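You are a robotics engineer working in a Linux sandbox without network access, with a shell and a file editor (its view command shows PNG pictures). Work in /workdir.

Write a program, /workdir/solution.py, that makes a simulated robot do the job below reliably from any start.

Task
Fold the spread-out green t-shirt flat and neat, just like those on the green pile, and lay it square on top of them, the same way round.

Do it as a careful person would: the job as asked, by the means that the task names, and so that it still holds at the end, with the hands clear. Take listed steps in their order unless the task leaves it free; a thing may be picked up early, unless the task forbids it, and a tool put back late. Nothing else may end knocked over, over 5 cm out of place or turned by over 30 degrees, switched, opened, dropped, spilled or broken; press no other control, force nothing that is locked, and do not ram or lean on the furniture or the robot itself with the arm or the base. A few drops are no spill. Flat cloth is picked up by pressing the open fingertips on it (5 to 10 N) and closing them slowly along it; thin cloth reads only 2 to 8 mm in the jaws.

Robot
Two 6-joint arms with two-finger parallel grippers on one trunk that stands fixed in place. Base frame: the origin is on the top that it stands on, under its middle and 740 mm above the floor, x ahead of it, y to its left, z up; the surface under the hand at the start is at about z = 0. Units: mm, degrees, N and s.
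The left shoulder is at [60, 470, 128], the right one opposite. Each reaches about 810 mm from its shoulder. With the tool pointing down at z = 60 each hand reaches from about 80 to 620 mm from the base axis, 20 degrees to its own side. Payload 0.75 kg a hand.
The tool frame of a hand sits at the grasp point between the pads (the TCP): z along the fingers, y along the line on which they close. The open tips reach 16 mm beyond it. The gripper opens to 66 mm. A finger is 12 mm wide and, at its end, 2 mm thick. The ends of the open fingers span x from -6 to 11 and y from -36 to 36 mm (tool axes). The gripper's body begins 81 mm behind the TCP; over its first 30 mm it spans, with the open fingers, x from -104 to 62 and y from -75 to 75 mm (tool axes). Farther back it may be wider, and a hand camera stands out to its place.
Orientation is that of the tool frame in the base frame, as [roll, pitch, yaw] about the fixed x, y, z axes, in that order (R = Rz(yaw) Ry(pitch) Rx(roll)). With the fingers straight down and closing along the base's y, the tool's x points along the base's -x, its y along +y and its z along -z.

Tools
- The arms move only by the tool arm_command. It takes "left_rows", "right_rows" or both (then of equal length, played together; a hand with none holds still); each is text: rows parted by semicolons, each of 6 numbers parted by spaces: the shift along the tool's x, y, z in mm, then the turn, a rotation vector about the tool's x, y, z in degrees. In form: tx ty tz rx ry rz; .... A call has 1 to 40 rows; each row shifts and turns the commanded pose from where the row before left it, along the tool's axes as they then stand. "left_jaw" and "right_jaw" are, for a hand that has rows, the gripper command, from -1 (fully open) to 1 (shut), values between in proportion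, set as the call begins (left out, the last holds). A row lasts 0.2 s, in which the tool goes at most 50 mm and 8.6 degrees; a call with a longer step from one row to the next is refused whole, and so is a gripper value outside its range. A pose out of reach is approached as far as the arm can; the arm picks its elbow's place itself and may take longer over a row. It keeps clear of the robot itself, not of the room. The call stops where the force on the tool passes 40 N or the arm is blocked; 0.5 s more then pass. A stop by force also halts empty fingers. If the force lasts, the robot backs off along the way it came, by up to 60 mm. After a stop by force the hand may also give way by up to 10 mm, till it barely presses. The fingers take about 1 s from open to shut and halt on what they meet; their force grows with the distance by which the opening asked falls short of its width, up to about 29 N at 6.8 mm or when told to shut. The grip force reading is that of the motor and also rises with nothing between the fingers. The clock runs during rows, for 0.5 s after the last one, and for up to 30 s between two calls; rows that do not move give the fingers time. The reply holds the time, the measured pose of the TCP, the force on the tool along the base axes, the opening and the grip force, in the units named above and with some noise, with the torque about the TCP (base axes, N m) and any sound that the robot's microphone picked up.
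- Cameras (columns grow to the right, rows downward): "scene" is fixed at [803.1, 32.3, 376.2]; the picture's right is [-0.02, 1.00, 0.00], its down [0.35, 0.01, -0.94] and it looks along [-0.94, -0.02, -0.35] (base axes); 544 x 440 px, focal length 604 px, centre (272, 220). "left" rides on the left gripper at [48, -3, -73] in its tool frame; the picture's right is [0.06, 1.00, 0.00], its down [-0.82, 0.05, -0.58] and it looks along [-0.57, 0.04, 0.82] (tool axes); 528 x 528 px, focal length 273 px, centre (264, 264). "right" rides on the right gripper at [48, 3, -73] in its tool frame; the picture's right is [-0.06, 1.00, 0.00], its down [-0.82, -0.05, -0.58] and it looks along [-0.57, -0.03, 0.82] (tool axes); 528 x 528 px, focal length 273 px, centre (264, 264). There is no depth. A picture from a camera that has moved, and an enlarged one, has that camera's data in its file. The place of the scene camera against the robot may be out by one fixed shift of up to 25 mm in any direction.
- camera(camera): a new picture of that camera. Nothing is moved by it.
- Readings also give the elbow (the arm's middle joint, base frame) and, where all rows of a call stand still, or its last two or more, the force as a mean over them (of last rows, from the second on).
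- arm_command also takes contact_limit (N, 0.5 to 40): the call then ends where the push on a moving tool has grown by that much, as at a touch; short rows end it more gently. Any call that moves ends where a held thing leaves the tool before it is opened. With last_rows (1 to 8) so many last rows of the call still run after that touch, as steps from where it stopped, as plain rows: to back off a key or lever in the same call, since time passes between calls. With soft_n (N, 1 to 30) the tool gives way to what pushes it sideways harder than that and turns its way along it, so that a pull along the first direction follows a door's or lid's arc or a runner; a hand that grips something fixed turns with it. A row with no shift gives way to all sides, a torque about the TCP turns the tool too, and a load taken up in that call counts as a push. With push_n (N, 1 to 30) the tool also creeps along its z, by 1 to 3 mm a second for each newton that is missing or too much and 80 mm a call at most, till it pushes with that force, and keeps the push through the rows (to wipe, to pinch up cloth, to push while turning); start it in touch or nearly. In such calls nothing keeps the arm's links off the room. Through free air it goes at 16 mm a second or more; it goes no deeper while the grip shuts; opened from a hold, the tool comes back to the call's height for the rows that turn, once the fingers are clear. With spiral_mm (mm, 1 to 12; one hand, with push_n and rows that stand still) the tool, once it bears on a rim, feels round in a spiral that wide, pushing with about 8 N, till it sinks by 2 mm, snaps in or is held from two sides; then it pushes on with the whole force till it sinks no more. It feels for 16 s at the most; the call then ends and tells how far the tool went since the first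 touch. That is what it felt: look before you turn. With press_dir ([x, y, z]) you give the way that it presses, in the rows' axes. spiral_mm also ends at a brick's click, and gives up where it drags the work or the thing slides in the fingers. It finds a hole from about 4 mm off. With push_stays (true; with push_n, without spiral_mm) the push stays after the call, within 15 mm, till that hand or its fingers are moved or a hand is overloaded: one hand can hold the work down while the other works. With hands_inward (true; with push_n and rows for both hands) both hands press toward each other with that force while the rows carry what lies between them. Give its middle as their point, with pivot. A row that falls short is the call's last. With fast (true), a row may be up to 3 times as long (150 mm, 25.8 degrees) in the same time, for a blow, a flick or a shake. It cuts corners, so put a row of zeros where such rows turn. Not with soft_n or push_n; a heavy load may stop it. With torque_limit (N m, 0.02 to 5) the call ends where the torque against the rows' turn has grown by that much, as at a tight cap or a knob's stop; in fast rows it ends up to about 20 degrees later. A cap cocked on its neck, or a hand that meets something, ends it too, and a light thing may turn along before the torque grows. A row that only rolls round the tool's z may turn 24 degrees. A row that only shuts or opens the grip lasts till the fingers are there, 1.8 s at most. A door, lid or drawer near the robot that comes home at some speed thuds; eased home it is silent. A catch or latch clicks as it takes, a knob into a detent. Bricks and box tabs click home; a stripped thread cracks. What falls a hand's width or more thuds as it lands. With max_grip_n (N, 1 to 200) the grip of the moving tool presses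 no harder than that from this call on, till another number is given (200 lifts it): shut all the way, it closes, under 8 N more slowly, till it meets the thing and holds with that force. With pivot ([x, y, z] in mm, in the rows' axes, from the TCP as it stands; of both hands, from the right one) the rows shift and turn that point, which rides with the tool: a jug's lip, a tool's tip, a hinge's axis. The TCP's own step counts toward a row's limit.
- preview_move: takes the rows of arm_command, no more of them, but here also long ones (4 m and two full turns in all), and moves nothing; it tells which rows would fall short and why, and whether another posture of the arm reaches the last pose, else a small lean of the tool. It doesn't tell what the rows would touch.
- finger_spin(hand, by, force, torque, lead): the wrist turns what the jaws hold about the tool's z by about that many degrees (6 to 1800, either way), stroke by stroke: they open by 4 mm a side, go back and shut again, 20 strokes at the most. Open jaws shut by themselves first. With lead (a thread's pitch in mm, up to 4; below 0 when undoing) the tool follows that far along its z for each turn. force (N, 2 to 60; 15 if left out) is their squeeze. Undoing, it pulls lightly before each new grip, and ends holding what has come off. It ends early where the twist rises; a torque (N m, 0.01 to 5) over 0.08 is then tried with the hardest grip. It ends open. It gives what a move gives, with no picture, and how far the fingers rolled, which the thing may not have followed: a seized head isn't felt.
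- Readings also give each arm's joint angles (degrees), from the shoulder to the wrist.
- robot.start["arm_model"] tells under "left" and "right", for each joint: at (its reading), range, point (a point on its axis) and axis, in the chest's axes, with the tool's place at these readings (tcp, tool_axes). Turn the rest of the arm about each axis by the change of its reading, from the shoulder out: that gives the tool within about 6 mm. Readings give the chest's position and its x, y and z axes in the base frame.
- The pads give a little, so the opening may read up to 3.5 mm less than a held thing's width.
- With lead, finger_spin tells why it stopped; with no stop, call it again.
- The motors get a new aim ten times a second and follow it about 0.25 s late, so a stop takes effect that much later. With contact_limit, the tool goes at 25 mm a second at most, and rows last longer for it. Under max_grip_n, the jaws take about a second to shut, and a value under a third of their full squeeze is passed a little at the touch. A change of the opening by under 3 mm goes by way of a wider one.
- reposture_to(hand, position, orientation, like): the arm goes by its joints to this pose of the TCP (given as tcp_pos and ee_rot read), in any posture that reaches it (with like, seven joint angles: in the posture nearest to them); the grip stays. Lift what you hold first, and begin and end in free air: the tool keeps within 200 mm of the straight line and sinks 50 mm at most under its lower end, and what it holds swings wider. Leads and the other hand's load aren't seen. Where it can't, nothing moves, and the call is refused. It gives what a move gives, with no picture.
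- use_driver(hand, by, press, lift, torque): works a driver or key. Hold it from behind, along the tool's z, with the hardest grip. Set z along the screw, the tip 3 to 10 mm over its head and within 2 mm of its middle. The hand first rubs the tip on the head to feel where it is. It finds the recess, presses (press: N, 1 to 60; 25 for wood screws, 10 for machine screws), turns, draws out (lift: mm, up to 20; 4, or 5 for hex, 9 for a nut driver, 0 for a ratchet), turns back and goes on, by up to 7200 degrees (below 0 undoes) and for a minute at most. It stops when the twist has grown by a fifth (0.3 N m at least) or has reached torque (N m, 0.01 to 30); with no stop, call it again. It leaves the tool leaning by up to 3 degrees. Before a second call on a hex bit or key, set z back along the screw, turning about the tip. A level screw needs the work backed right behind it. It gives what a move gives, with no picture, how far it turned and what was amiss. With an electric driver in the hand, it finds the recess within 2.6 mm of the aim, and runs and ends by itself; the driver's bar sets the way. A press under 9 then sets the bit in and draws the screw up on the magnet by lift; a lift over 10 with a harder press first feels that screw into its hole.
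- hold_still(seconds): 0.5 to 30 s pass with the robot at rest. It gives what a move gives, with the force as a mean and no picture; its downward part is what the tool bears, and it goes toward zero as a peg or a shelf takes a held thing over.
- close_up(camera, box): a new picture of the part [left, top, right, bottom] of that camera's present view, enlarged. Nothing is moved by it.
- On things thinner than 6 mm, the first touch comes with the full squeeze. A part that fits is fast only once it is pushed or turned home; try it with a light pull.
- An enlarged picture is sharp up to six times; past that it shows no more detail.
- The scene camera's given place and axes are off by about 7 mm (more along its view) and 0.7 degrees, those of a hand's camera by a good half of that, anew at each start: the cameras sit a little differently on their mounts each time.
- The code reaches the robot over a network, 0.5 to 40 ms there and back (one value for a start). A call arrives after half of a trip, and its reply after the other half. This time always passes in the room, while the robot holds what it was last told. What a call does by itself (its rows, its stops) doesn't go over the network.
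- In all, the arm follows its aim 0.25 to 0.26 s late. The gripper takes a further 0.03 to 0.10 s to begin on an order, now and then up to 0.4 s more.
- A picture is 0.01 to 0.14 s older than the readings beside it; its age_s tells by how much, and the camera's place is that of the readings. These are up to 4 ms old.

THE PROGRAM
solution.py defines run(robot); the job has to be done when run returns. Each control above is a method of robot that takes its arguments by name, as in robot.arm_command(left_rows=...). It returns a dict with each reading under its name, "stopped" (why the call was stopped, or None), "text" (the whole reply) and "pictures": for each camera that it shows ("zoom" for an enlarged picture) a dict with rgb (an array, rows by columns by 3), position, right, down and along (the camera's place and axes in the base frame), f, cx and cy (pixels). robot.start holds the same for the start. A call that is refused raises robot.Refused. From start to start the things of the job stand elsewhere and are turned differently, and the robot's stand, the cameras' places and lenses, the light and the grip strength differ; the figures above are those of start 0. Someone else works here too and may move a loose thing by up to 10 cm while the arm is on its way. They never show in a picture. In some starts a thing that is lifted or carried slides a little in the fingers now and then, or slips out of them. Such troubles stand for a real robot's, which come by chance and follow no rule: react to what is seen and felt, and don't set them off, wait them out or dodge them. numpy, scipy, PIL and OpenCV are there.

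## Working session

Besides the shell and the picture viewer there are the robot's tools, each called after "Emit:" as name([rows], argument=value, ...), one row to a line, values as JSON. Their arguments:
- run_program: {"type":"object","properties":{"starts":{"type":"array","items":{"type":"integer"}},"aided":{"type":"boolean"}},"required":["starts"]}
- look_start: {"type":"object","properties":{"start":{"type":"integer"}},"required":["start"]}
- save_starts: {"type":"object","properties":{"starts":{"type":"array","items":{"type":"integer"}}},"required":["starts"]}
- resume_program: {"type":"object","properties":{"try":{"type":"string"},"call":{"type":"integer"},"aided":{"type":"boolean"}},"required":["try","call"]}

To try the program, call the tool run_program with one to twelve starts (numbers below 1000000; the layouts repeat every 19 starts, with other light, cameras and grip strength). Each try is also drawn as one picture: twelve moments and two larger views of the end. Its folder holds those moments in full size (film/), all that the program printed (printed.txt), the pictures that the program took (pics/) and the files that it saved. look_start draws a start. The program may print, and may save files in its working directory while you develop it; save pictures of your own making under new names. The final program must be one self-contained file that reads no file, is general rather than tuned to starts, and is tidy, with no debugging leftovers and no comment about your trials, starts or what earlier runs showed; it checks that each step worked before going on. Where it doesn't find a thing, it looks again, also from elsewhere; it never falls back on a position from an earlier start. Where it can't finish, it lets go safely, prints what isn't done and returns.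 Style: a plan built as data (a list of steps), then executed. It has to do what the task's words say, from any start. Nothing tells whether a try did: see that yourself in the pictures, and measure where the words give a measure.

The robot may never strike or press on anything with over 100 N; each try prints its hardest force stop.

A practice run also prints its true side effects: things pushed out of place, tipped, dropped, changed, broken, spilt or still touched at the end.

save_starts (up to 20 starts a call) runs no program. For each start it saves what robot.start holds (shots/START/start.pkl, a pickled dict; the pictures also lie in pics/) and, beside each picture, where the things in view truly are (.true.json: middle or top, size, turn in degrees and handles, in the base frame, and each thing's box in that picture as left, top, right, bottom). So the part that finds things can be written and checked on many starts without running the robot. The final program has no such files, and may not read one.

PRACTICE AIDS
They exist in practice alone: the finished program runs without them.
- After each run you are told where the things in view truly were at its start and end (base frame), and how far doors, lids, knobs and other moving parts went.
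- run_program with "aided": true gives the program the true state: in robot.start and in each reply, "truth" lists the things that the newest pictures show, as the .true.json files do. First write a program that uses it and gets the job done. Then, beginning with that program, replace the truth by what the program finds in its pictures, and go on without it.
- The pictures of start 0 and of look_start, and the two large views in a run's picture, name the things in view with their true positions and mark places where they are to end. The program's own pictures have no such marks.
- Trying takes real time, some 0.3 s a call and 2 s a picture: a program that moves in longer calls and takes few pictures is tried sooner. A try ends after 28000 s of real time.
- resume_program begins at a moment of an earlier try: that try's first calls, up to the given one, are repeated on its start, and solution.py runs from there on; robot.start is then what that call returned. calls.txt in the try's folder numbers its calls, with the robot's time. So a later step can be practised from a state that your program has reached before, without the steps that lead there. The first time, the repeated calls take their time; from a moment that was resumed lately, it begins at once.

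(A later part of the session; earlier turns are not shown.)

```bash
cd /workdir && sed -n 830,1180p solution.py; ls dev; cat dev/final.sh
```

```text
class Job:
    """What is known of the shirt and the pile.

    The shirt's frame has u running from the hem to the collar while it lies spread face up,
    from the collar to the hem once it lies face down, and from the collar to the cross fold at last."""

    def __init__(self, hands):
        self.hands, self.attempt = hands, 0
        self.frame = self.half = self.outline = self.pile = self.pile_home = None
        self.level, self.askew = CLOTH_Z, False

    @property
    def length(self):
        return self.half[NECK_PEAK, 0]

    def points(self):
        return self.frame.local(self.outline)

    def way(self, angle):
        return direction(self.frame.angle + angle)

    def view(self, hand):
        view = View(self.hands, hand)
        view.hide_points(self.pile.box(10))
        return view

    def see_shirt(self, level):
        """The outline of the shirt on the table, whose edge lies at about this level."""
        for stations in (OVERVIEW, SURVEY):
            views = look_from(self.hands, stations)
            for view in views:
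                view.hide_points(self.pile.box(10))
            patches = TopView(views, level, 1.5).patches()
            if patches:
                return patches[0]
        raise Trouble("the shirt is not to be seen")

    def see_pile(self, near):
        """The top of the pile, sought at a place and then on either side of it."""
        for shift in (0.0, -70.0, 70.0):
            try:
                return Pile(look_down_on(self.hands, near + [0, shift]), near + [0, shift])
            except Trouble as trouble:
                reason = trouble
        raise reason

    def accept(self, frame, outline, level):
        self.frame, self.outline, self.level = frame, outline, level

    def find_again(self):
        """Finds the pile and the shirt afresh, and makes sure that the shirt has kept its shape."""
        if self.pile is None or self.outline is None:
            return
        self.pile = self.see_pile(self.pile.frame.origin)
        shape, outline = self.points()[::6], self.see_shirt(self.level)
        guess = Frame(self.frame.origin + middle_of(outline) - middle_of(self.outline), self.frame.angle)
        frame = fit_outline(outline[::3], shape, guess)
        if np.percentile(np.abs(edge_distance(frame.local(outline), shape)), 80) > 20:
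            raise Trouble("the shirt has lost its shape")
        self.accept(frame, outline, self.level)


def survey(job):
    """Finds the spread shirt, the errors of the arms and the pile; each new attempt looks from higher up."""
    stations = [(np.add(place, [0, 0, 20 * job.attempt]), yaw, lean) for place, yaw, lean in SURVEY]
    views = look_from(job.hands, stations)
    frame, job.half, fits = calibrate(job.hands.arms, views)
    if np.sort(fits)[-2] > 3.0:
        raise Trouble("the views of the shirt do not agree")
    corners = frame.world(whole(job.half))
    top = TopView(views, 30.0, 4.0, agreement=0.7)
    top.erase(corners, 30.0)
    patches = top.patches()
    if not patches:
        raise Trouble("the pile is not to be seen")
    job.pile = job.see_pile(middle_of(patches[0]))
    sides = zip(corners, np.roll(corners, -1, 0))
    job.accept(frame, np.vstack([np.linspace(a, b, 200, endpoint=False) for a, b in sides]), CLOTH_Z)


def face_down_frame(job):
    """Where the shirt is to lie face down: clear of the trunk and of the pile."""
    return Frame((NECK_X, min(0.0, job.pile.box(0)[:, 1].min() - PILE_GAP - job.half[HEM_CORNER, 1])), 0.0)


def turn_over(job):
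    """Hangs the shirt from its shoulders and lays it face down with the collar toward the robot."""
    hands, shirt = job.hands, job.frame
    top_edge = job.half[CUFF_TOP:NECK_PEAK][::-1]
    v = job.half[HEM_CORNER, 1] + 29
    u = np.interp(v, top_edge[:, 1], top_edge[:, 0])
    held = pinch(job, {hand: Grip(shirt.world([u, side * v]), job.way(180 + side * 12), shirt.angle - side * 78, 40, 27)
                       for hand, side in SIDE.items()})
    span = np.linalg.norm(held["left"] - held["right"]) / 2
    start = (held["left"] + held["right"]) / 2
    end = face_down_frame(job).world([job.length - u, 0])

    def stage(x, z, lean, share=1.0, taut=8.0):
        line = Frame((x, start[1] + share * (end[1] - start[1])), (1 - share) * shirt.angle)
        tips = {hand: at(line.world([0, side * (span + taut)]), z) for hand, side in SIDE.items()}
        return {hand: reaching(hands, hand, tip, line.angle - SIDE[hand] * 90, (lean, 0)) for hand, tip in tips.items()}

    carry(hands, stage(start[0] + 10, 50, 0, 0.0, 0.0))
    carry(hands, stage(start[0], 200, 25, 0.4), stage(start[0] + 20, 330, 50), stage(end[0] + u + 30, u + 25, 72))
    carry(hands, stage(end[0] + u / 2 + 50, u / 2 + 20, 45), stage(end[0] + 60, 50, 25), stage(end[0] + 5, 30, 25))
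    carry(hands, stage(end[0], 12, 25, taut=-3.0), speed=80.0)
    let_go(hands, 30, (-24, 0))


def check_face_down(job):
    """Sets the frame on the middle line of the face-down shirt."""
    outline, shape = job.see_shirt(CLOTH_Z), whole(job.half) * [-1, 1] + [job.length, 0]
    points = outline[::3]
    body = fit_outline(points, shape, face_down_frame(job))
    local = body.local(points)
    if np.percentile(np.abs(edge_distance(local, shape)), 80) > 35:
        raise Trouble("the shirt does not lie spread face down")
    collar = fit_outline(points[(local[:, 0] < 90) & (np.abs(local[:, 1]) < 150)], shape, body, False)
    hem = fit_outline(points[local[:, 0] > job.length - 120], shape, body, False)
    neck = body.world(np.clip(body.local(collar.origin), -10, 10))
    job.accept(Frame(neck, heading(hem.world([job.length - 60, 0]) - neck)), outline, CLOTH_Z)


def fold_side(job, hand):
    """Folds a side with its sleeve onto the back: the near hand takes the hem, the other one the sleeve."""
    hands, frame, points = job.hands, job.frame, job.points()
    side, other, line = SIDE[hand], HANDS[hand == "left"], job.pile.width / 2
    hem = edge_at(points, extreme(points, (1, side)) - [18, 0], (0, side))
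    widest = min(job.half[CUFF_TOP, 1] - 32, (side * points[:, 1]).max() - 18)
    for v in np.linspace(widest, line, 45):
        sleeve = edge_at(points, (0, side * v), (-1, 0))
        if np.linalg.norm(frame.world(sleeve) - hands.arms[other].shoulder[:2]) < FAR_REACH:
            break
    grips = {hand: Grip(frame.world(hem), job.way(-side * 90), frame.angle, 36, 23),
             other: Grip(frame.world(sleeve), job.way(-side * 18), frame.angle + side * 72, 38, 25)}
    held = pinch(job, grips)

    def lay(holder, allowance=0.0, twist=0.0, lean=0.0, swing=0.0):
        u, v = frame.local(held[holder]) * [1, side]
        end = frame.world([u, side * (2 * line + allowance - v)])
        return Lay(end, 0.92 * (v - line), grips[holder].yaw - side * twist, lean, swing)

    fold_over(hands, grips, {hand: lay(hand), other: lay(other, SLEEVE_ALLOWANCE, 130, 32, 35)}, ARC, 16, 8)


def check_side(job, hand):
    """Follows the shirt by the half that was not touched."""
    side, outline = SIDE[hand], job.see_shirt(6.0)
    frame = fit_outline(outline[side * job.frame.local(outline)[:, 1] < -20][::3], job.points()[::6], job.frame)
    if abs((side * frame.local(outline)[:, 1]).max() - job.pile.width / 2) > 45:
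        raise Trouble(f"the {hand} side does not lie folded in")
    job.accept(frame, outline, 6.0)


def collar_frame(job):
    """Where the collar is to lie once the upper half is folded over, facing the cross fold."""
    middle = middle_line(job.points(), job.length - np.array([60, 100, 140]))
    return Frame(job.frame.world([2 * job.pile.length + CROSS_ALLOWANCE, middle]), job.frame.angle + 180)


def fold_top(job):
    """Rolls the upper half over the lower one, which brings the print and the collar on top."""
    frame, points, collar = job.frame, job.points(), collar_frame(job)
    grips = {}
    for hand, side in SIDE.items():
        shoulder = edge_at(points, (0, edge_at(points, (50, 0), (0, side))[1] - side * 16), (-1, 0))
        grips[hand] = Grip(frame.world(shoulder), job.way(-side * 15), frame.angle - side * 105, 50, 36, 30, 6.0)
    held = pinch(job, grips)
    middle, lays = middle_line(points, (50, 80, 110)) - 7, {}
    for hand, side in SIDE.items():
        u, v = frame.local(held[hand])
        lays[hand] = Lay(collar.world([u, middle - v - side * 4]), ROLL_HEIGHT, frame.angle - side * 78, 30)
    fold_over(job.hands, grips, lays, ROLL, 26, 20)


def check_folded(job, frame, level):
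    """The shirt has to lie in this frame and be of about the size of those on the pile."""
    outline = job.see_shirt(level)
    if np.abs(np.ptp(frame.local(outline), axis=0) - [job.pile.length, job.pile.width]).max() > 65:
        raise Trouble("the shirt is not folded to the size of the others")
    job.accept(frame, outline, level)


def check_top(job):
    check_folded(job, collar_frame(job), 12.0)


def turn_sideways(job):
    """Draws the folded shirt flat through a quarter turn, as far as the hands can go round each other."""
    tow = Tow(job, -180)
    start = tow.start
    first, last = start.world([15, 0]), SIDEWAYS.world([-35, 0])
    carry(job.hands, tow.stage(start.origin, start.angle, 26, taut=0.0), tow.stage(first, start.angle, 26), speed=60.0)
    turning = zip(np.linspace(first, last, 21), np.linspace(start.angle, SIDEWAYS.angle - 5, 21))
    carry(job.hands, *[tow.stage(place, angle, 26) for place, angle in turning][1:], speed=60.0)
    tow.set_down(SIDEWAYS, 24, 0)


def check_sideways(job):
    check_folded(job, Frame(SIDEWAYS.world([-job.pile.length, 0]), SIDEWAYS.angle), 14.0)


def slide_pile(job, goal):
    """Pushes the pile sideways by its lowest shirt until its middle is at the goal.

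    The fingers come loose between stretches, so that they do not wedge the pile down."""
    hands, pile, start = job.hands, job.pile, job.pile.frame
    shift, twist = goal.origin - start.origin, goal.angle - start.angle

    def stage(gap, height):
        """A stage beside the pile, raised by as much as the arm now sags."""
        way = np.sign(shift[1]) * pile.frame.axes[1]
        place = at(pile.frame.origin - way * (pile.width / 2 + gap), height + np.clip(hands.sag("left"), -3, 15))
        return {"left": reaching(hands, "left", place, heading(way), 27 * way)}

    hands.travel({**stage(40, 125), "right": aside("right")}, **jaws(HANDS, FULL_OPENING))
    move(hands, stage(35, 28), speed=100.0)
    move(hands, stage(35, PUSH_Z), stage(25, PUSH_Z), speed=60.0)
    for share in np.linspace(0, 1, int(np.linalg.norm(shift) / 70) + 2)[1:]:
        loose = stage(18, PUSH_Z)
        pile.frame = Frame(start.origin + share * shift, start.angle + share * twist)
        move(hands, loose, stage(-1, PUSH_Z), speed=60.0)
    move(hands, stage(25, PUSH_Z), stage(35, PUSH_Z + 15), stage(45, 145), speed=110.0)


def is_within_reach(pile):
    return pile.frame.origin[1] < PILE_WITHIN_REACH + 25


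def draw_pile_in(job):
    """Brings the pile to where both hands reach over it."""
    job.pile = job.see_pile(job.pile.frame.origin)
    job.pile_home = job.pile_home or job.pile.frame
    if not is_within_reach(job.pile):
        slide_pile(job, Frame((job.pile_home.origin[0], PILE_WITHIN_REACH), job.pile_home.angle))


def check_pile_in(job):
    job.pile = job.see_pile(job.pile.frame.origin)
    if not is_within_reach(job.pile):
        raise Trouble("the pile has not come within reach")


def lay_on_pile(job):
    """Lifts the fold, leads the shirt round in front of the pile and draws it up onto the top."""
    hands, pile = job.hands, job.pile
    tow = Tow(job, 0)
    target = Frame(pile.frame.world([pile.length / 2, AIM_OFF]), pile.frame.angle + AIM_TURN)
    start, z = tow.start, tow.length - 75

    def along(u, v, height, angle=0.0, lean=0.0):
        """A stage measured from the middle of the pile's near edge."""
        return tow.stage(target.world([u - pile.length, v]), target.angle + angle, height, lean)

    lifted, beside = start.world([-0.7 * z, 0]), target.world([-50 - pile.length, -165])
    carry(hands, tow.stage(start.origin, start.angle, 40, taut=0.0),
          tow.stage(start.world([-0.35 * z, 0]), start.angle, 0.7 * z), tow.stage(lifted, start.angle, z), speed=130.0)
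    carry(hands, tow.stage((lifted + beside) / 2, (start.angle + target.angle) / 2, z), along(-50, -165, z, -3),
          along(-50, 25, z, -5), speed=100.0)
    steer(hands, along(-35, 0, z), along(30, 0, z), along(110, 0, pile.top + 85), speed=90.0)
    steer(hands, along(pile.length - 45, 0, pile.top + 60, lean=15), speed=90.0)
    tow.set_down(target, pile.top + 26, 15)


def check_on_pile(job):
    """The top has to be higher now, with its print where that of the shirt beneath was."""
    pile = job.pile
    laid = job.see_pile(pile.frame.origin)
    shift = pile.frame.local(laid.print).mean(0) - pile.frame.local(pile.print).mean(0)
    if laid.top < pile.top + 12:
        raise Trouble("the shirt does not lie on the pile")
    job.outline = None
    job.askew = np.linalg.norm(shift) > 28 or abs(heading(pile.frame.axes @ laid.frame.axes[0])) > 10


def put_pile_back(job):
    if job.pile_home is not None and np.linalg.norm(job.pile.frame.origin - job.pile_home.origin) > 25:
        slide_pile(job, Frame(job.pile_home.origin, job.pile_home.angle + 3))


def check_pile_back(job):
    job.pile.frame = Frame(job.see_pile(job.pile_home.origin).frame.origin, job.pile_home.angle)
    if np.linalg.norm(job.pile.frame.origin - job.pile_home.origin) > 30:
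        raise Trouble("the pile is not back in its place")


def clear_hands(job):
    job.hands.travel({hand: aside(hand) for hand in HANDS}, **jaws(HANDS, FULL_OPENING))


# ---------------------------------------------------------------- the plan

Step = namedtuple("Step", "name act check", defaults=(None,))
ATTEMPTS = 3

PLAN = [Step("find the shirt and the pile", survey),
        Step("turn the shirt face down", turn_over, check_face_down),
        Step("fold the left side in", partial(fold_side, hand="left"), partial(check_side, hand="left")),
        Step("fold the right side in", partial(fold_side, hand="right"), partial(check_side, hand="right")),
        Step("fold the upper half over", fold_top, check_top),
        Step("turn the folded shirt sideways", turn_sideways, check_sideways),
        Step("draw the pile within reach", draw_pile_in, check_pile_in),
        Step("lay the shirt on the pile", lay_on_pile, check_on_pile),
        Step("put the pile back", put_pile_back, check_pile_back),
        Step("take the hands clear", clear_hands)]


def perform(job, step, troubles):
    """Does a step and checks it; after a mishap it backs out, looks again and tries anew."""
    for job.attempt in range(ATTEMPTS):
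        if job.attempt:
            back_out(job.hands)
            job.find_again()
        try:
            step.act(job)
            if step.check:
                step.check(job)
            return
        except troubles as trouble:
            print(f"While trying to {step.name}: {trouble}.")
    raise Trouble(f"{ATTEMPTS} attempts failed")


def give_up(job, troubles):
    """Lets go and leaves the pile in its place, as far as that can be done."""
    for action in (lambda: back_out(job.hands), lambda: job.hands.stay(HANDS, 1, **jaws(HANDS, FULL_OPENING)),
                   lambda: put_pile_back(job), lambda: clear_hands(job)):
        try:
            action()
        except troubles as trouble:
            print(f"While giving up: {trouble}.")


def run(robot):
    job, troubles = Job(Hands(robot)), (Trouble, robot.Refused)
    for number, step in enumerate(PLAN):
        try:
            perform(job, step, troubles)
        except troubles as trouble:
            give_up(job, troubles)
            print(f"Gave up, as {trouble}. Not done: " + "; ".join(left.name for left in PLAN[number:]) + ".")
            return
    print("Not done: the shirt lies askew on the pile." if job.askew else "The shirt lies folded on the pile.")
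build.sh
check.sh
clear.py
cmp.py
core.py
core_v1.py
core_v2.py
core_v3.py
devlog.py
dry.py
ends.py
exp.py
final.sh
final_ends.py
final_measure.py
final_v1.py
fit1.py
fit2.py
flaps.py
grips.py
lag.py
lag2.py
lib0.py
limits.py
looks.py
mont.py
ortho.py
overlay.py
path.py
push.py
replay.py
search1.py
search2.py
see.py
set.sh
shots.py
skew.py
skew2.py
stat.py
steps.py
steps_v10.py
steps_v11.py
steps_v12.py
steps_v13.py
steps_v2.py
steps_v3.py
steps_v4.py
steps_v5.py
steps_v6.py
steps_v7.py
steps_v8.py
steps_v9.py
t_over.py
t_pile.py
t_print.py
t_top.py
tops.py
views.pkl
views.py
vis.py
cd /workdir/dev; cat core.py steps.py | grep -vE '^\s*(note|scene|profile)\(' > ../solution.py
```

```bash
cd /workdir && python3 - <<'EOF'
import cv2,glob,numpy as np
t=[]
for r in sorted(glob.glob('runs/042_start*')):
    im=cv2.imread(r+'/film.png')[600:]
    m=(im[...,0]<60)&(im[...,1]>200)&(im[...,2]>200); m[:, 640:]=False
    if m.sum()<100: m=(im[...,0]<60)&(im[...,1]>200)&(im[...,2]>200); m[:,:640]=False
    ys,xs=np.where(m); cy,cx=int((ys.min()+ys.max())/2),int((xs.min()+xs.max())/2)
    p=cv2.copyMakeBorder(im,200,200,200,200,cv2.BORDER_CONSTANT)[cy+200-60:cy+200+60,cx+200-100:cx+200+120]
    p=cv2.resize(p,None,fx=2.4,fy=2.4,interpolation=cv2.INTER_CUBIC); cv2.putText(p,r[-3:],(4,22),0,0.8,(0,0,255),2); t.append(p)
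cv2.imwrite('pics/t.png',np.vstack([np.hstack(t[i:i+3]) for i in range(0,12,3)]))
EOF
ls runs/042_start301/; tail -5 runs/042_start301/calls.txt | cut -c1-200; ls shots | head -30
```

```text
calls.txt
film
film.png
pics
printed.txt
solution.py
189 322.9 s arm_command
190 323.0 s camera
191 328.6 s arm_command
192 328.6 s camera
193 330.6 s arm_command
0
1
10
11
118
12
13
14
15
16
17
18
19
2
20
21
22
23
24
25
26
27
28
29
3
30
31
32
33
4Traceback (most recent call last):
  File "<stdin>", line 7, in <module>
    return umr_minimum(a, axis, None, out, keepdims, initial, where)
ValueError: zero-size array to reduction operation minimum which has no identity
```

View /workdir/pics/t.png

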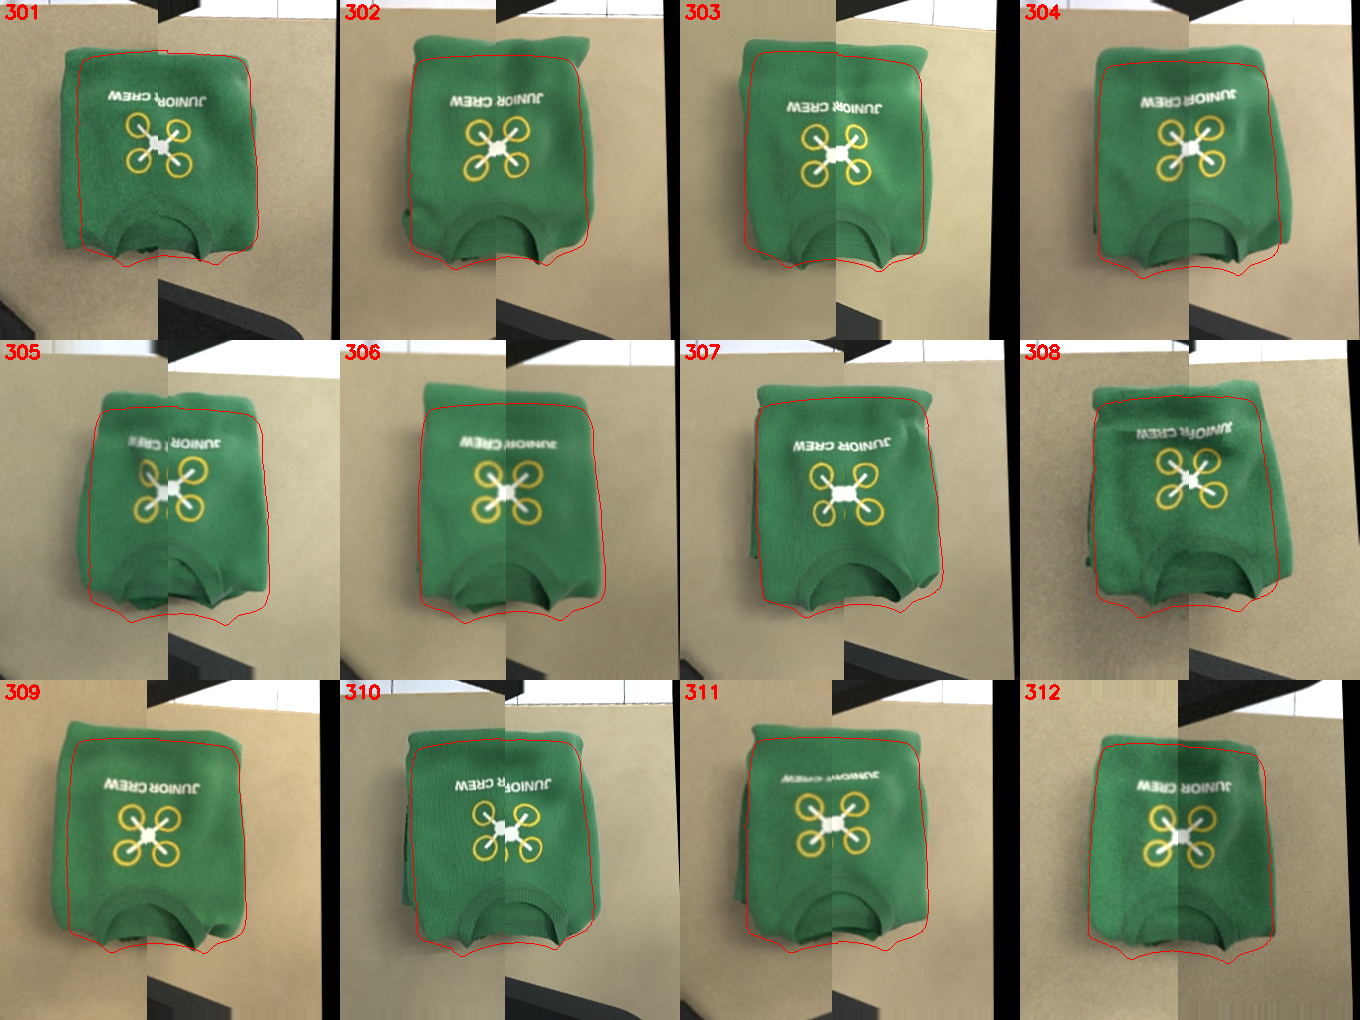

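```bash
cd /workdir && python3 - <<'EOF'
import cv2,glob,numpy as np
t=[]
for r in sorted(glob.glob('runs/042_start*')):
    im=cv2.imread(r+'/film.png')[600:].astype(int)
    m=(im[...,0]<50)&(im[...,1]>130)&(im[...,2]>130)&(abs(im[...,1]-im[...,2])<12)
    m2=m.copy(); m2[:,640:]=False
    if m2.sum()<200: m2=m.copy(); m2[:,:640]=False
    ys,xs=np.where(m2); 
    if not len(ys): print(r,'none'); t.append(np.zeros((288,528,3),np.uint8)); continue
    cy,cx=int(np.median(ys)),int(np.median(xs))
    p=cv2.copyMakeBorder(np.uint8(im),200,200,200,200,cv2.BORDER_CONSTANT)[cy+200-60:cy+200+60,cx+200-100:cx+200+120]
    p=cv2.resize(p,None,fx=2.4,fy=2.4,interpolation=cv2.INTER_CUBIC); cv2.putText(p,r[-3:],(4,22),0,0.8,(0,0,255),2); t.append(p)
cv2.imwrite('pics/labels.png',np.vstack([np.hstack(t[i:i+3]) for i in range(0,12,3)]))
EOF
cat shots/0/pics/*left.true.json shots/0/pics/*scene.true.json 2>/dev/null | head -c 2500
```

```text
{"time_s": 0.0, "things": [{"name": "green t-shirt", "centre": [319.0, 12.0, 2.0], "corners": [[443.0, -235.0, 3.0], [424.0, 269.0, 3.0], [81.0, 170.0, 2.0], [94.0, -163.0, 2.0]], "top_z": 9.0, "own_corners": [[81.0, 170.0, 2.0], [94.0, -163.0, 2.0], [443.0, -235.0, 3.0], [424.0, 269.0, 3.0]], "lies_open": 1.0, "neck": [522.0, 20.0, 2.0], "box": [0, 0, 391, 304]}, {"name": "folded green t-shirt", "centre": [374.0, 409.0, 52.0], "size": [189.0, 229.0, 21.0], "yaw": 90.0, "tilt": 0, "foot_top_z": [42.0, 62.0], "box": [436, 135, 528, 313]}, {"name": "folded green t-shirt", "centre": [368.0, 415.0, 31.0], "size": [189.0, 229.0, 21.0], "yaw": 91.0, "tilt": 0, "foot_top_z": [18.0, 43.0], "box": [456, 110, 528, 252]}, {"name": "folded green t-shirt", "centre": [365.0, 411.0, 10.0], "size": [189.0, 229.0, 21.0], "yaw": 89.0, "tilt": 0, "foot_top_z": [-2.0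, 22.0], "box": [436, 91, 528, 249]}]}{"time_s": 0.0, "things": [{"name": "green t-shirt", "centre": [319.0, 12.0, 2.0], "corners": [[443.0, -235.0, 3.0], [424.0, 269.0, 3.0], [81.0, 170.0, 2.0], [94.0, -163.0, 2.0]], "top_z": 9.0, "own_corners": [[81.0, 170.0, 2.0], [94.0, -163.0, 2.0], [443.0, -235.0, 3.0], [424.0, 269.0, 3.0]], "lies_open": 1.0, "neck": [522.0, 20.0, 2.0], "box": [0, 277, 544, 440]}, {"name": "folded green t-shirt", "centre": [374.0, 409.0, 52.0], "size": [189.0, 229.0, 21.0], "yaw": 90.0, "tilt": 0, "foot_top_z": [42.0, 62.0]}, {"name": "folded green t-shirt", "centre": [368.0, 415.0, 31.0], "size": [189.0, 229.0, 21.0], "yaw": 91.0, "tilt": 0, "foot_top_z": [18.0, 43.0]}, {"name": "folded green t-shirt", "centre": [365.0, 411.0, 10.0], "size": [189.0, 229.0, 21.0], "yaw": 89.0, "tilt": 0, "foot_top_z": [-2.0, 22.0]}]}
```

View /workdir/pics/labels.png

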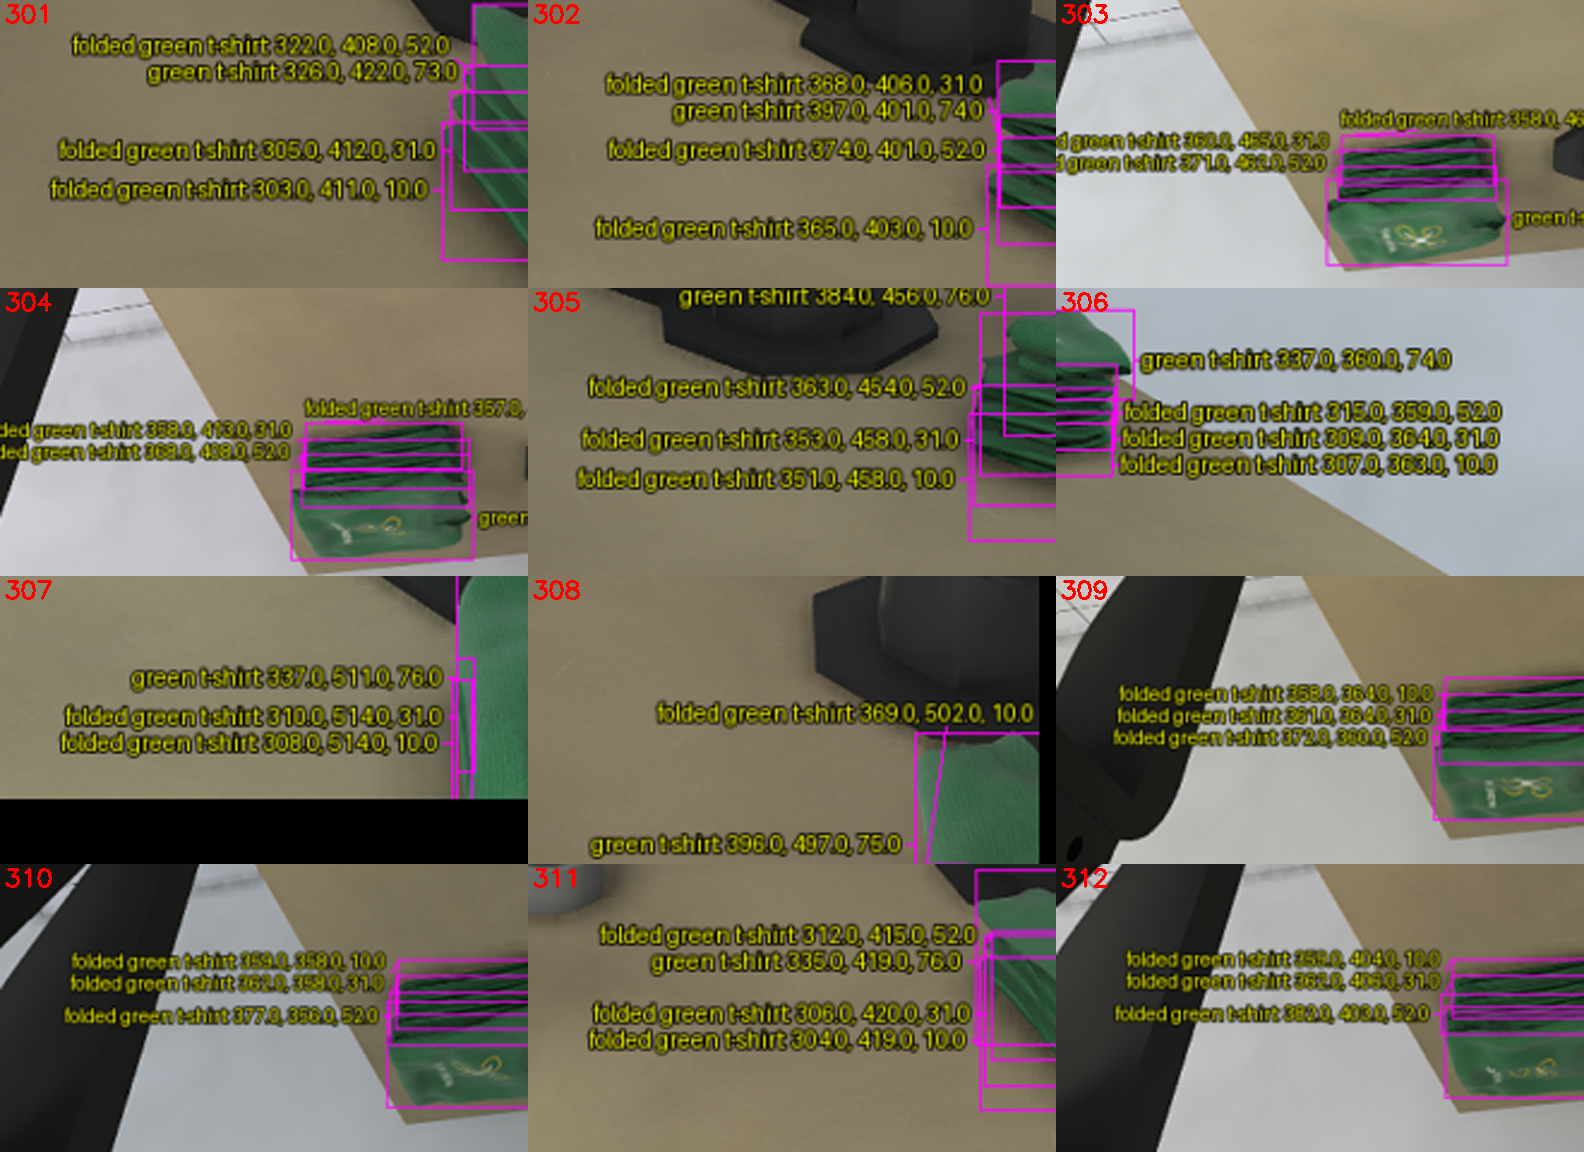

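```bash
cd /workdir && ls runs | cut -c1-3 | sort | uniq -c | tail -12; ls runs/038_start* -d | head -3; d=$(ls -d runs/038_start* | head -1); ls $d; tail -12 $d/notes.txt | cut -c1-700; cat dev/stat.py | head -40
```

```text
      1 031
     12 032
     12 033
     12 034
     12 035
     12 036
     12 037
     12 038
      1 039
      1 040
      1 041
     12 042
runs/038_start227
runs/038_start228
runs/038_start229
calls.txt
film
film.png
log.pkl
notes.txt
pics
printed.txt
solution.py
[67] slid [-0.2 -2.8] 1.6 over 88 edges [[77, 83, 82, 84, 85, 86, 87], [130, 234, 220, 160, 161, 160, 160]] 
[67] STEP 3 
[70] sighted right n 21 miss 2.4 shift -1.8 
[71] sighted left n 23 miss 5.8 shift -0.7 
[75] shut t=116.5 | l [153. -211.8 4.8] aim [151.8 -218.7 16. ] Fz 3.3 w 37.5 | r [474.6 -144.6 4.2] aim [478.7 -151.2 4.2] Fz 9.0 w 2.4 
[77] shut t=119.7 | l [164.7 -214.1 4.6] aim [151.8 -218.7 4.6] Fz 8.7 w 2.7 | r [474.5 -144.6 4.2] aim [478.7 -151.2 4.2] Fz 8.8 w 2.4 
[79] down t=125.0 | l [168.2 24.7 12.9] aim [165.9 19.8 19. ] Fz 3.2 w 2.7 | r [471.4 -38.2 11.6] aim [474.6 -34.2 19. ] Fz 1.8 w 2.4 
[88] LOOK side1 ONPILE top 342 pile [374 459] 0 neck [-181. -505.] corners [[-28 -493] [-152 -441] [-212 -566] [-102 -643]] hem [[-103 -636] [-161 -582]] 
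[88] RETRY the cloth does not lie where it should t=139.9 
[95] pile [381.7 457.8] 0.9 220 182 56.0 
[101] again [22.3 57.3 85.1] 
[101] TROUBLE the shirt has lost its shape t=160.3 
import sys,re,glob
for d in sorted(glob.glob(f'/workdir/runs/{sys.argv[1]}_start*'),key=lambda d:int(d.split('start')[1].split('_')[0])):
    N=open(d+'/notes.txt').read(); f=lambda p: re.findall(p,N)
    print('==',d.split('start')[1],f(r'T \{(.*)\}')[0].replace("'",''),'| tops',*f(r'TRUE top (\d+)'),'| w',*f(r'down t=.*? w (\S+) .* w (\S+)')[4:],'|',*f(r'END (.*)'),*f(r'TROUBLE (.*?) t='))
    for x in f(r'LOOK laid ONPILE (.*)'): print('    ',re.sub(r'pile \[.*?\] \S+ ','',x))
    for k in sys.argv[2:]:
        for x in f(r'\] ('+k+r'.*)'): print('    ',x[:170].replace(', ',' '))
```

```bash
cd /workdir && for r in 035 036 037 038; do for d in runs/${r}_start*; do echo -n "$(basename $d) "; grep -h "LOOK laid ONPILE" $d/notes.txt | tail -1 | cut -c1-220 | sed 's/.*ONPILE//' ; echo; done; done | grep top; grep -n "ONPILE" -B14 -A4 dev/devlog.py; grep -n "set_down" -A4 dev/steps_v1[0-3].py | grep -E "steer|carry"
```

```text
035_start191  top 99 pile [373 190] 1 neck [-81. -5.] corners [[118 -75] [104 95] [-97 96] [-92 -106]] hem [[-92 -54] [-93 53]] 
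035_start192  top 98 pile [339 195] 2 neck [-99. 11.] corners [[96 -84] [103 97] [-95 108] [-98 -89]] hem [[-92 -33] [-94 56]] 
035_start193  top 98 pile [326 195] 1 neck [-97. -5.] corners [[112 -80] [105 95] [-86 94] [-67 -118]] hem [[-79 -34] [-79 48]] 
035_start194  top 94 pile [387 197] -1 neck [-104. -7.] corners [[112 -82] [91 107] [-84 110] [-78 -112]] hem [[-78 -47] [-71 65]] 
035_start195  top 101 pile [374 205] 3 neck [-90. 3.] corners [[116 -74] [115 94] [-82 105] [-64 -105]] hem [[-71 -46] [-77 50]] 
035_start196  top 96 pile [376 202] 1 neck [-101. 9.] corners [[108 -78] [102 98] [-96 103] [-81 -105]] hem [[-86 -48] [-92 45]] 
035_start197  top 100 pile [321 196] 2 neck [-87. -4.] corners [[113 -81] [114 96] [-75 112] [-61 -110]] hem [[-71 -35] [-72 59]] 
035_start198  top 97 pile [372 199] 1 neck [-83. -7.] corners [[111 -91] [117 91] [-88 85] [-79 -100]] hem [[-79 -47] [-73 50]] 
035_start199  top 97 pile [377 191] 2 neck [-90. -4.] corners [[115 -81] [108 101] [-78 96] [-77 -103]] hem [[-80 -42] [-65 58]] 
035_start200  top 94 pile [373 190] 0 neck [-97. 1.] corners [[117 -88] [112 93] [-89 93] [-78 -110]] hem [[-71 -45] [-64 51]] 
035_start201  top 95 pile [383 196] 4 neck [-97. -9.] corners [[117 -83] [109 105] [-103 76] [-73 -107]] hem [[-61 -50] [-63 46]] 
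035_start202  top 100 pile [373 185] 0 neck [-94. 7.] corners [[111 -77] [101 92] [-87 102] [-75 -100]] hem [[-81 -33] [-82 41]] 
036_start203  top 94 pile [381 201] 2 neck [-115. 1.] corners [[101 -82] [105 88] [-109 80] [-113 -85]] hem [[-70 -33] [-68 37]] 
036_start205  top 99 pile [379 188] 1 neck [-99. -4.] corners [[104 -85] [103 83] [-90 101] [-106 -92]] hem [[-99 -36] [-86 62]] 
036_start206  top 98 pile [325 195] 2 neck [-93. 21.] corners [[108 91] [-74 112] [-85 -78] [102 -93]] hem [[-75 -22] [-74 64]] 
036_start207  top 95 pile [384 199] 3 neck [-100. -14.] corners [[111 -88] [112 92] [-99 74] [-83 -100]] hem [[-64 -44] [-66 45]] 
036_start208  top 98 pile [380 197] 4 neck [-106. 6.] corners [[109 -93] [113 89] [-100 91] [-96 -91]] hem [[-62 -34] [-68 45]] 
036_start209  top 96 pile [384 195] 2 neck [-104. 2.] corners [[102 -85] [97 84] [-102 91] [-93 -104]] hem [[-76 -30] [-80 37]] 
036_start210  top 98 pile [377 193] 0 neck [-107. -5.] corners [[96 -87] [92 89] [-103 77] [-101 -87]] hem [[-85 -35] [-80 26]] 
036_start211  top 93 pile [335 194] 2 neck [-101. 9.] corners [[112 84] [-72 112] [-100 -86] [102 -94]] hem [[-79 -26] [-72 57]] 
036_start212  top 93 pile [311 196] 0 neck [-88. 6.] corners [[122 86] [-82 96] [-86 -92] [111 -92]] hem [[-71 -19] [-68 50]] 
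036_start213  top 94 pile [376 197] 2 neck [-91. -17.] corners [[106 -97] [112 78] [-75 93] [-78 -112]] hem [[-84 -38] [-76 32]] 
036_start214  top 94 pile [381 204] 2 neck [-102. 23.] corners [[118 94] [-81 110] [-93 -75] [99 -86]] hem [[-79 -14] [-49 62]] 
037_start215  top 92 pile [378 200] 1 neck [-90. 14.] corners [[120 -76] [127 95] [-83 94] [-82 -83]] hem [[-65 -35] [-55 57]] 
037_start216  top 96 pile [338 197] 0 neck [-104. -6.] corners [[105 -93] [104 93] [-105 82] [-87 -103]] hem [[-74 -44] [-73 50]] 
037_start217  top 99 pile [377 197] 3 neck [-88. -0.] corners [[120 -82] [121 89] [-67 111] [-69 -105]] hem [[-68 -32] [-68 57]] 
037_start218  top 100 pile [381 187] 4 neck [-92. -12.] corners [[113 -83] [112 83] [-93 77] [-71 -110]] hem [[-76 -44] [-61 37]] 
037_start219  top 94 pile [378 186] 0 neck [-93. -12.] corners [[109 -90] [115 88] [-92 84] [-86 -100]] hem [[-82 -45] [-67 34]] 
037_start220  top 94 pile [386 192] 1 neck [-100. -10.] corners [[112 -86] [107 86] [-98 84] [-84 -110]] hem [[-74 -44] [-70 50]] 
037_start221  top 103 pile [383 186] 0 neck [-89. 4.] corners [[111 -77] [108 97] [-75 106] [-73 -102]] hem [[-80 -28] [-70 36]] 
037_start222  top 93 pile [381 194] 1 neck [-97. 25.] corners [[110 96] [-81 115] [-87 -82] [103 -87]] hem [[-85 -27] [-78 57]] 
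037_start223  top 98 pile [346 194] 3 neck [-99. 17.] corners [[104 -81] [110 85] [-94 90] [-89 -86]] hem [[-68 -30] [-78 31]] 
037_start224  top 101 pile [374 188] 0 neck [-94. -6.] corners [[119 -79] [114 82] [-84 96] [-76 -109]] hem [[-70 -35] [-71 35]] 
037_start225  top 98 pile [339 193] 2 neck [-98. 6.] corners [[105 -97] [115 84] [-91 88] [-94 -90]] hem [[-69 -45] [-66 44]] 
037_start226  top 94 pile [378 193] 1 neck [-108. 4.] corners [[116 -87] [117 93] [-102 101] [-93 -88]] hem [[-53 -38] [-45 59]] 
038_start228  top 94 pile [381 195] 3 neck [-99. -11.] corners [[112 -86] [111 93] [-102 78] [-88 -107]] hem [[-76 -38] [-67 45]] 
038_start229  top 104 pile [376 186] 0 neck [-93. -4.] corners [[117 -81] [115 77] [-80 92] [-76 -96]] hem [[-77 -26] [-74 29]] 
038_start230  top 93 pile [329 191] 0 neck [-96. 2.] corners [[119 89] [-93 87] [-90 -95] [109 -85]] hem [[-68 -19] [-59 53]] 
038_start231  top 103 pile [326 212] -21 neck [-78. -80.] corners [[71 100] [-97 93] [-24 -140] [123 -59]] hem [[-79 -42] [-92 26]] 
038_start232  top 99 pile [380 195] 1 neck [-91. -10.] corners [[118 -86] [106 90] [-88 76] [-70 -102]] hem [[-59 -29] [-58 33]] 
038_start233  top 94 pile [380 198] 1 neck [-99. 4.] corners [[113 89] [-89 94] [-98 -83] [115 -79]] hem [[-69 -11] [-45 52]] 
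038_start235  top 97 pile [330 195] 1 neck [-90. 1.] corners [[114 -80] [119 80] [-95 77] [-92 -84]] hem [[-69 -22] [-65 31]] 
038_start237  top 95 pile [386 189] 0 neck [-109. 1.] corners [[103 -81] [107 82] [-96 91] [-103 -82]] hem [[-70 -41] [-63 43]] 
038_start242  top 103 pile [351 187] 2 neck [-113. 17.] corners [[103 81] [-94 119] [-107 -80] [92 -78]] hem [[-99 -31] [-82 57]] 
038_start244  top 93 pile [332 188] 0 neck [-106. -11.] corners [[105 -85] [109 89] [-107 73] [-93 -106]] hem [[-68 -46] [-72 40]] 
038_start250  top 96 pile [338 185] 1 neck [-99. 6.] corners [[105 -85] [110 83] [-98 93] [-98 -88]] hem [[-67 -26] [-74 39]] 
26-    def save(s, **extra):
27-        pickle.dump(dict(start=dict(s.start), log=s.log, states=s.states, **extra), open('log.pkl', 'wb'))
28-def note(hands, text):
29-    line = f"[{SPY.n}] {text} "
30-    if hands:
31-        r = hands.reading; line += f"t={r['t']}"
32-        for h in HANDS:
33-            if hands.tip(h)[0][2] < 250 or 'up' in text: line += f" | {h[0]} {hands.tip(h)[0]} aim {hands.aimed_tip(h)[0]} Fz {r[h+'_contact_force'][2]} w {r[h+'_width']}"
34-    if 'LOOK' in text:
35-        for t in SPY.log[-1][2].get('truth') or []:
36-            if 'own_corners' in t: line += f" TRUE top {t['top_z']} mid {t['centre']} neck {t['neck']} own {t['own_corners']} corners {t['corners']}".replace('.0', '')
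37-        tr = SPY.log[-1][2].get('truth') or []; sh = [t for t in tr if 'own_corners' in t]; pl = [t for t in tr if 'size' in t]
38-        if sh and pl and sh[0]['centre'][2] > 45:
39-            p = max(pl, key=lambda t: t['centre'][2]); f = Frame(p['centre'][:2], (p['yaw'] + 180) % 180 - 90); t = sh[0]
40:            line = f"[{SPY.n}] {text} ONPILE top {t['top_z']} pile {p['centre'][:2]} {f.angle} neck {f.local(t['neck']).round()} corners {f.local(t['corners']).round().tolist()} hem {f.local(t['own_corners'][:2]).round().tolist()}".replace('.0', '').replace(', ', ' ')
41-    with open('notes.txt', 'a') as f: f.write(' '.join(line.split()).replace('[ ', '[') + ' \n')
42-def scene(hands, name):
43-    rgb = hands.robot.camera(camera='scene')['pictures']['scene']['rgb']; cv2.imwrite('s_' + name + '.png', rgb[..., ::-1])
44-def shot(hands, name, hand='right'):
dev/steps_v13.py-325-        steer(self.hands, self.stage(target.world([-15, 0]), target.angle, z, lean, LAST_TAUT), speed=90.0)
```

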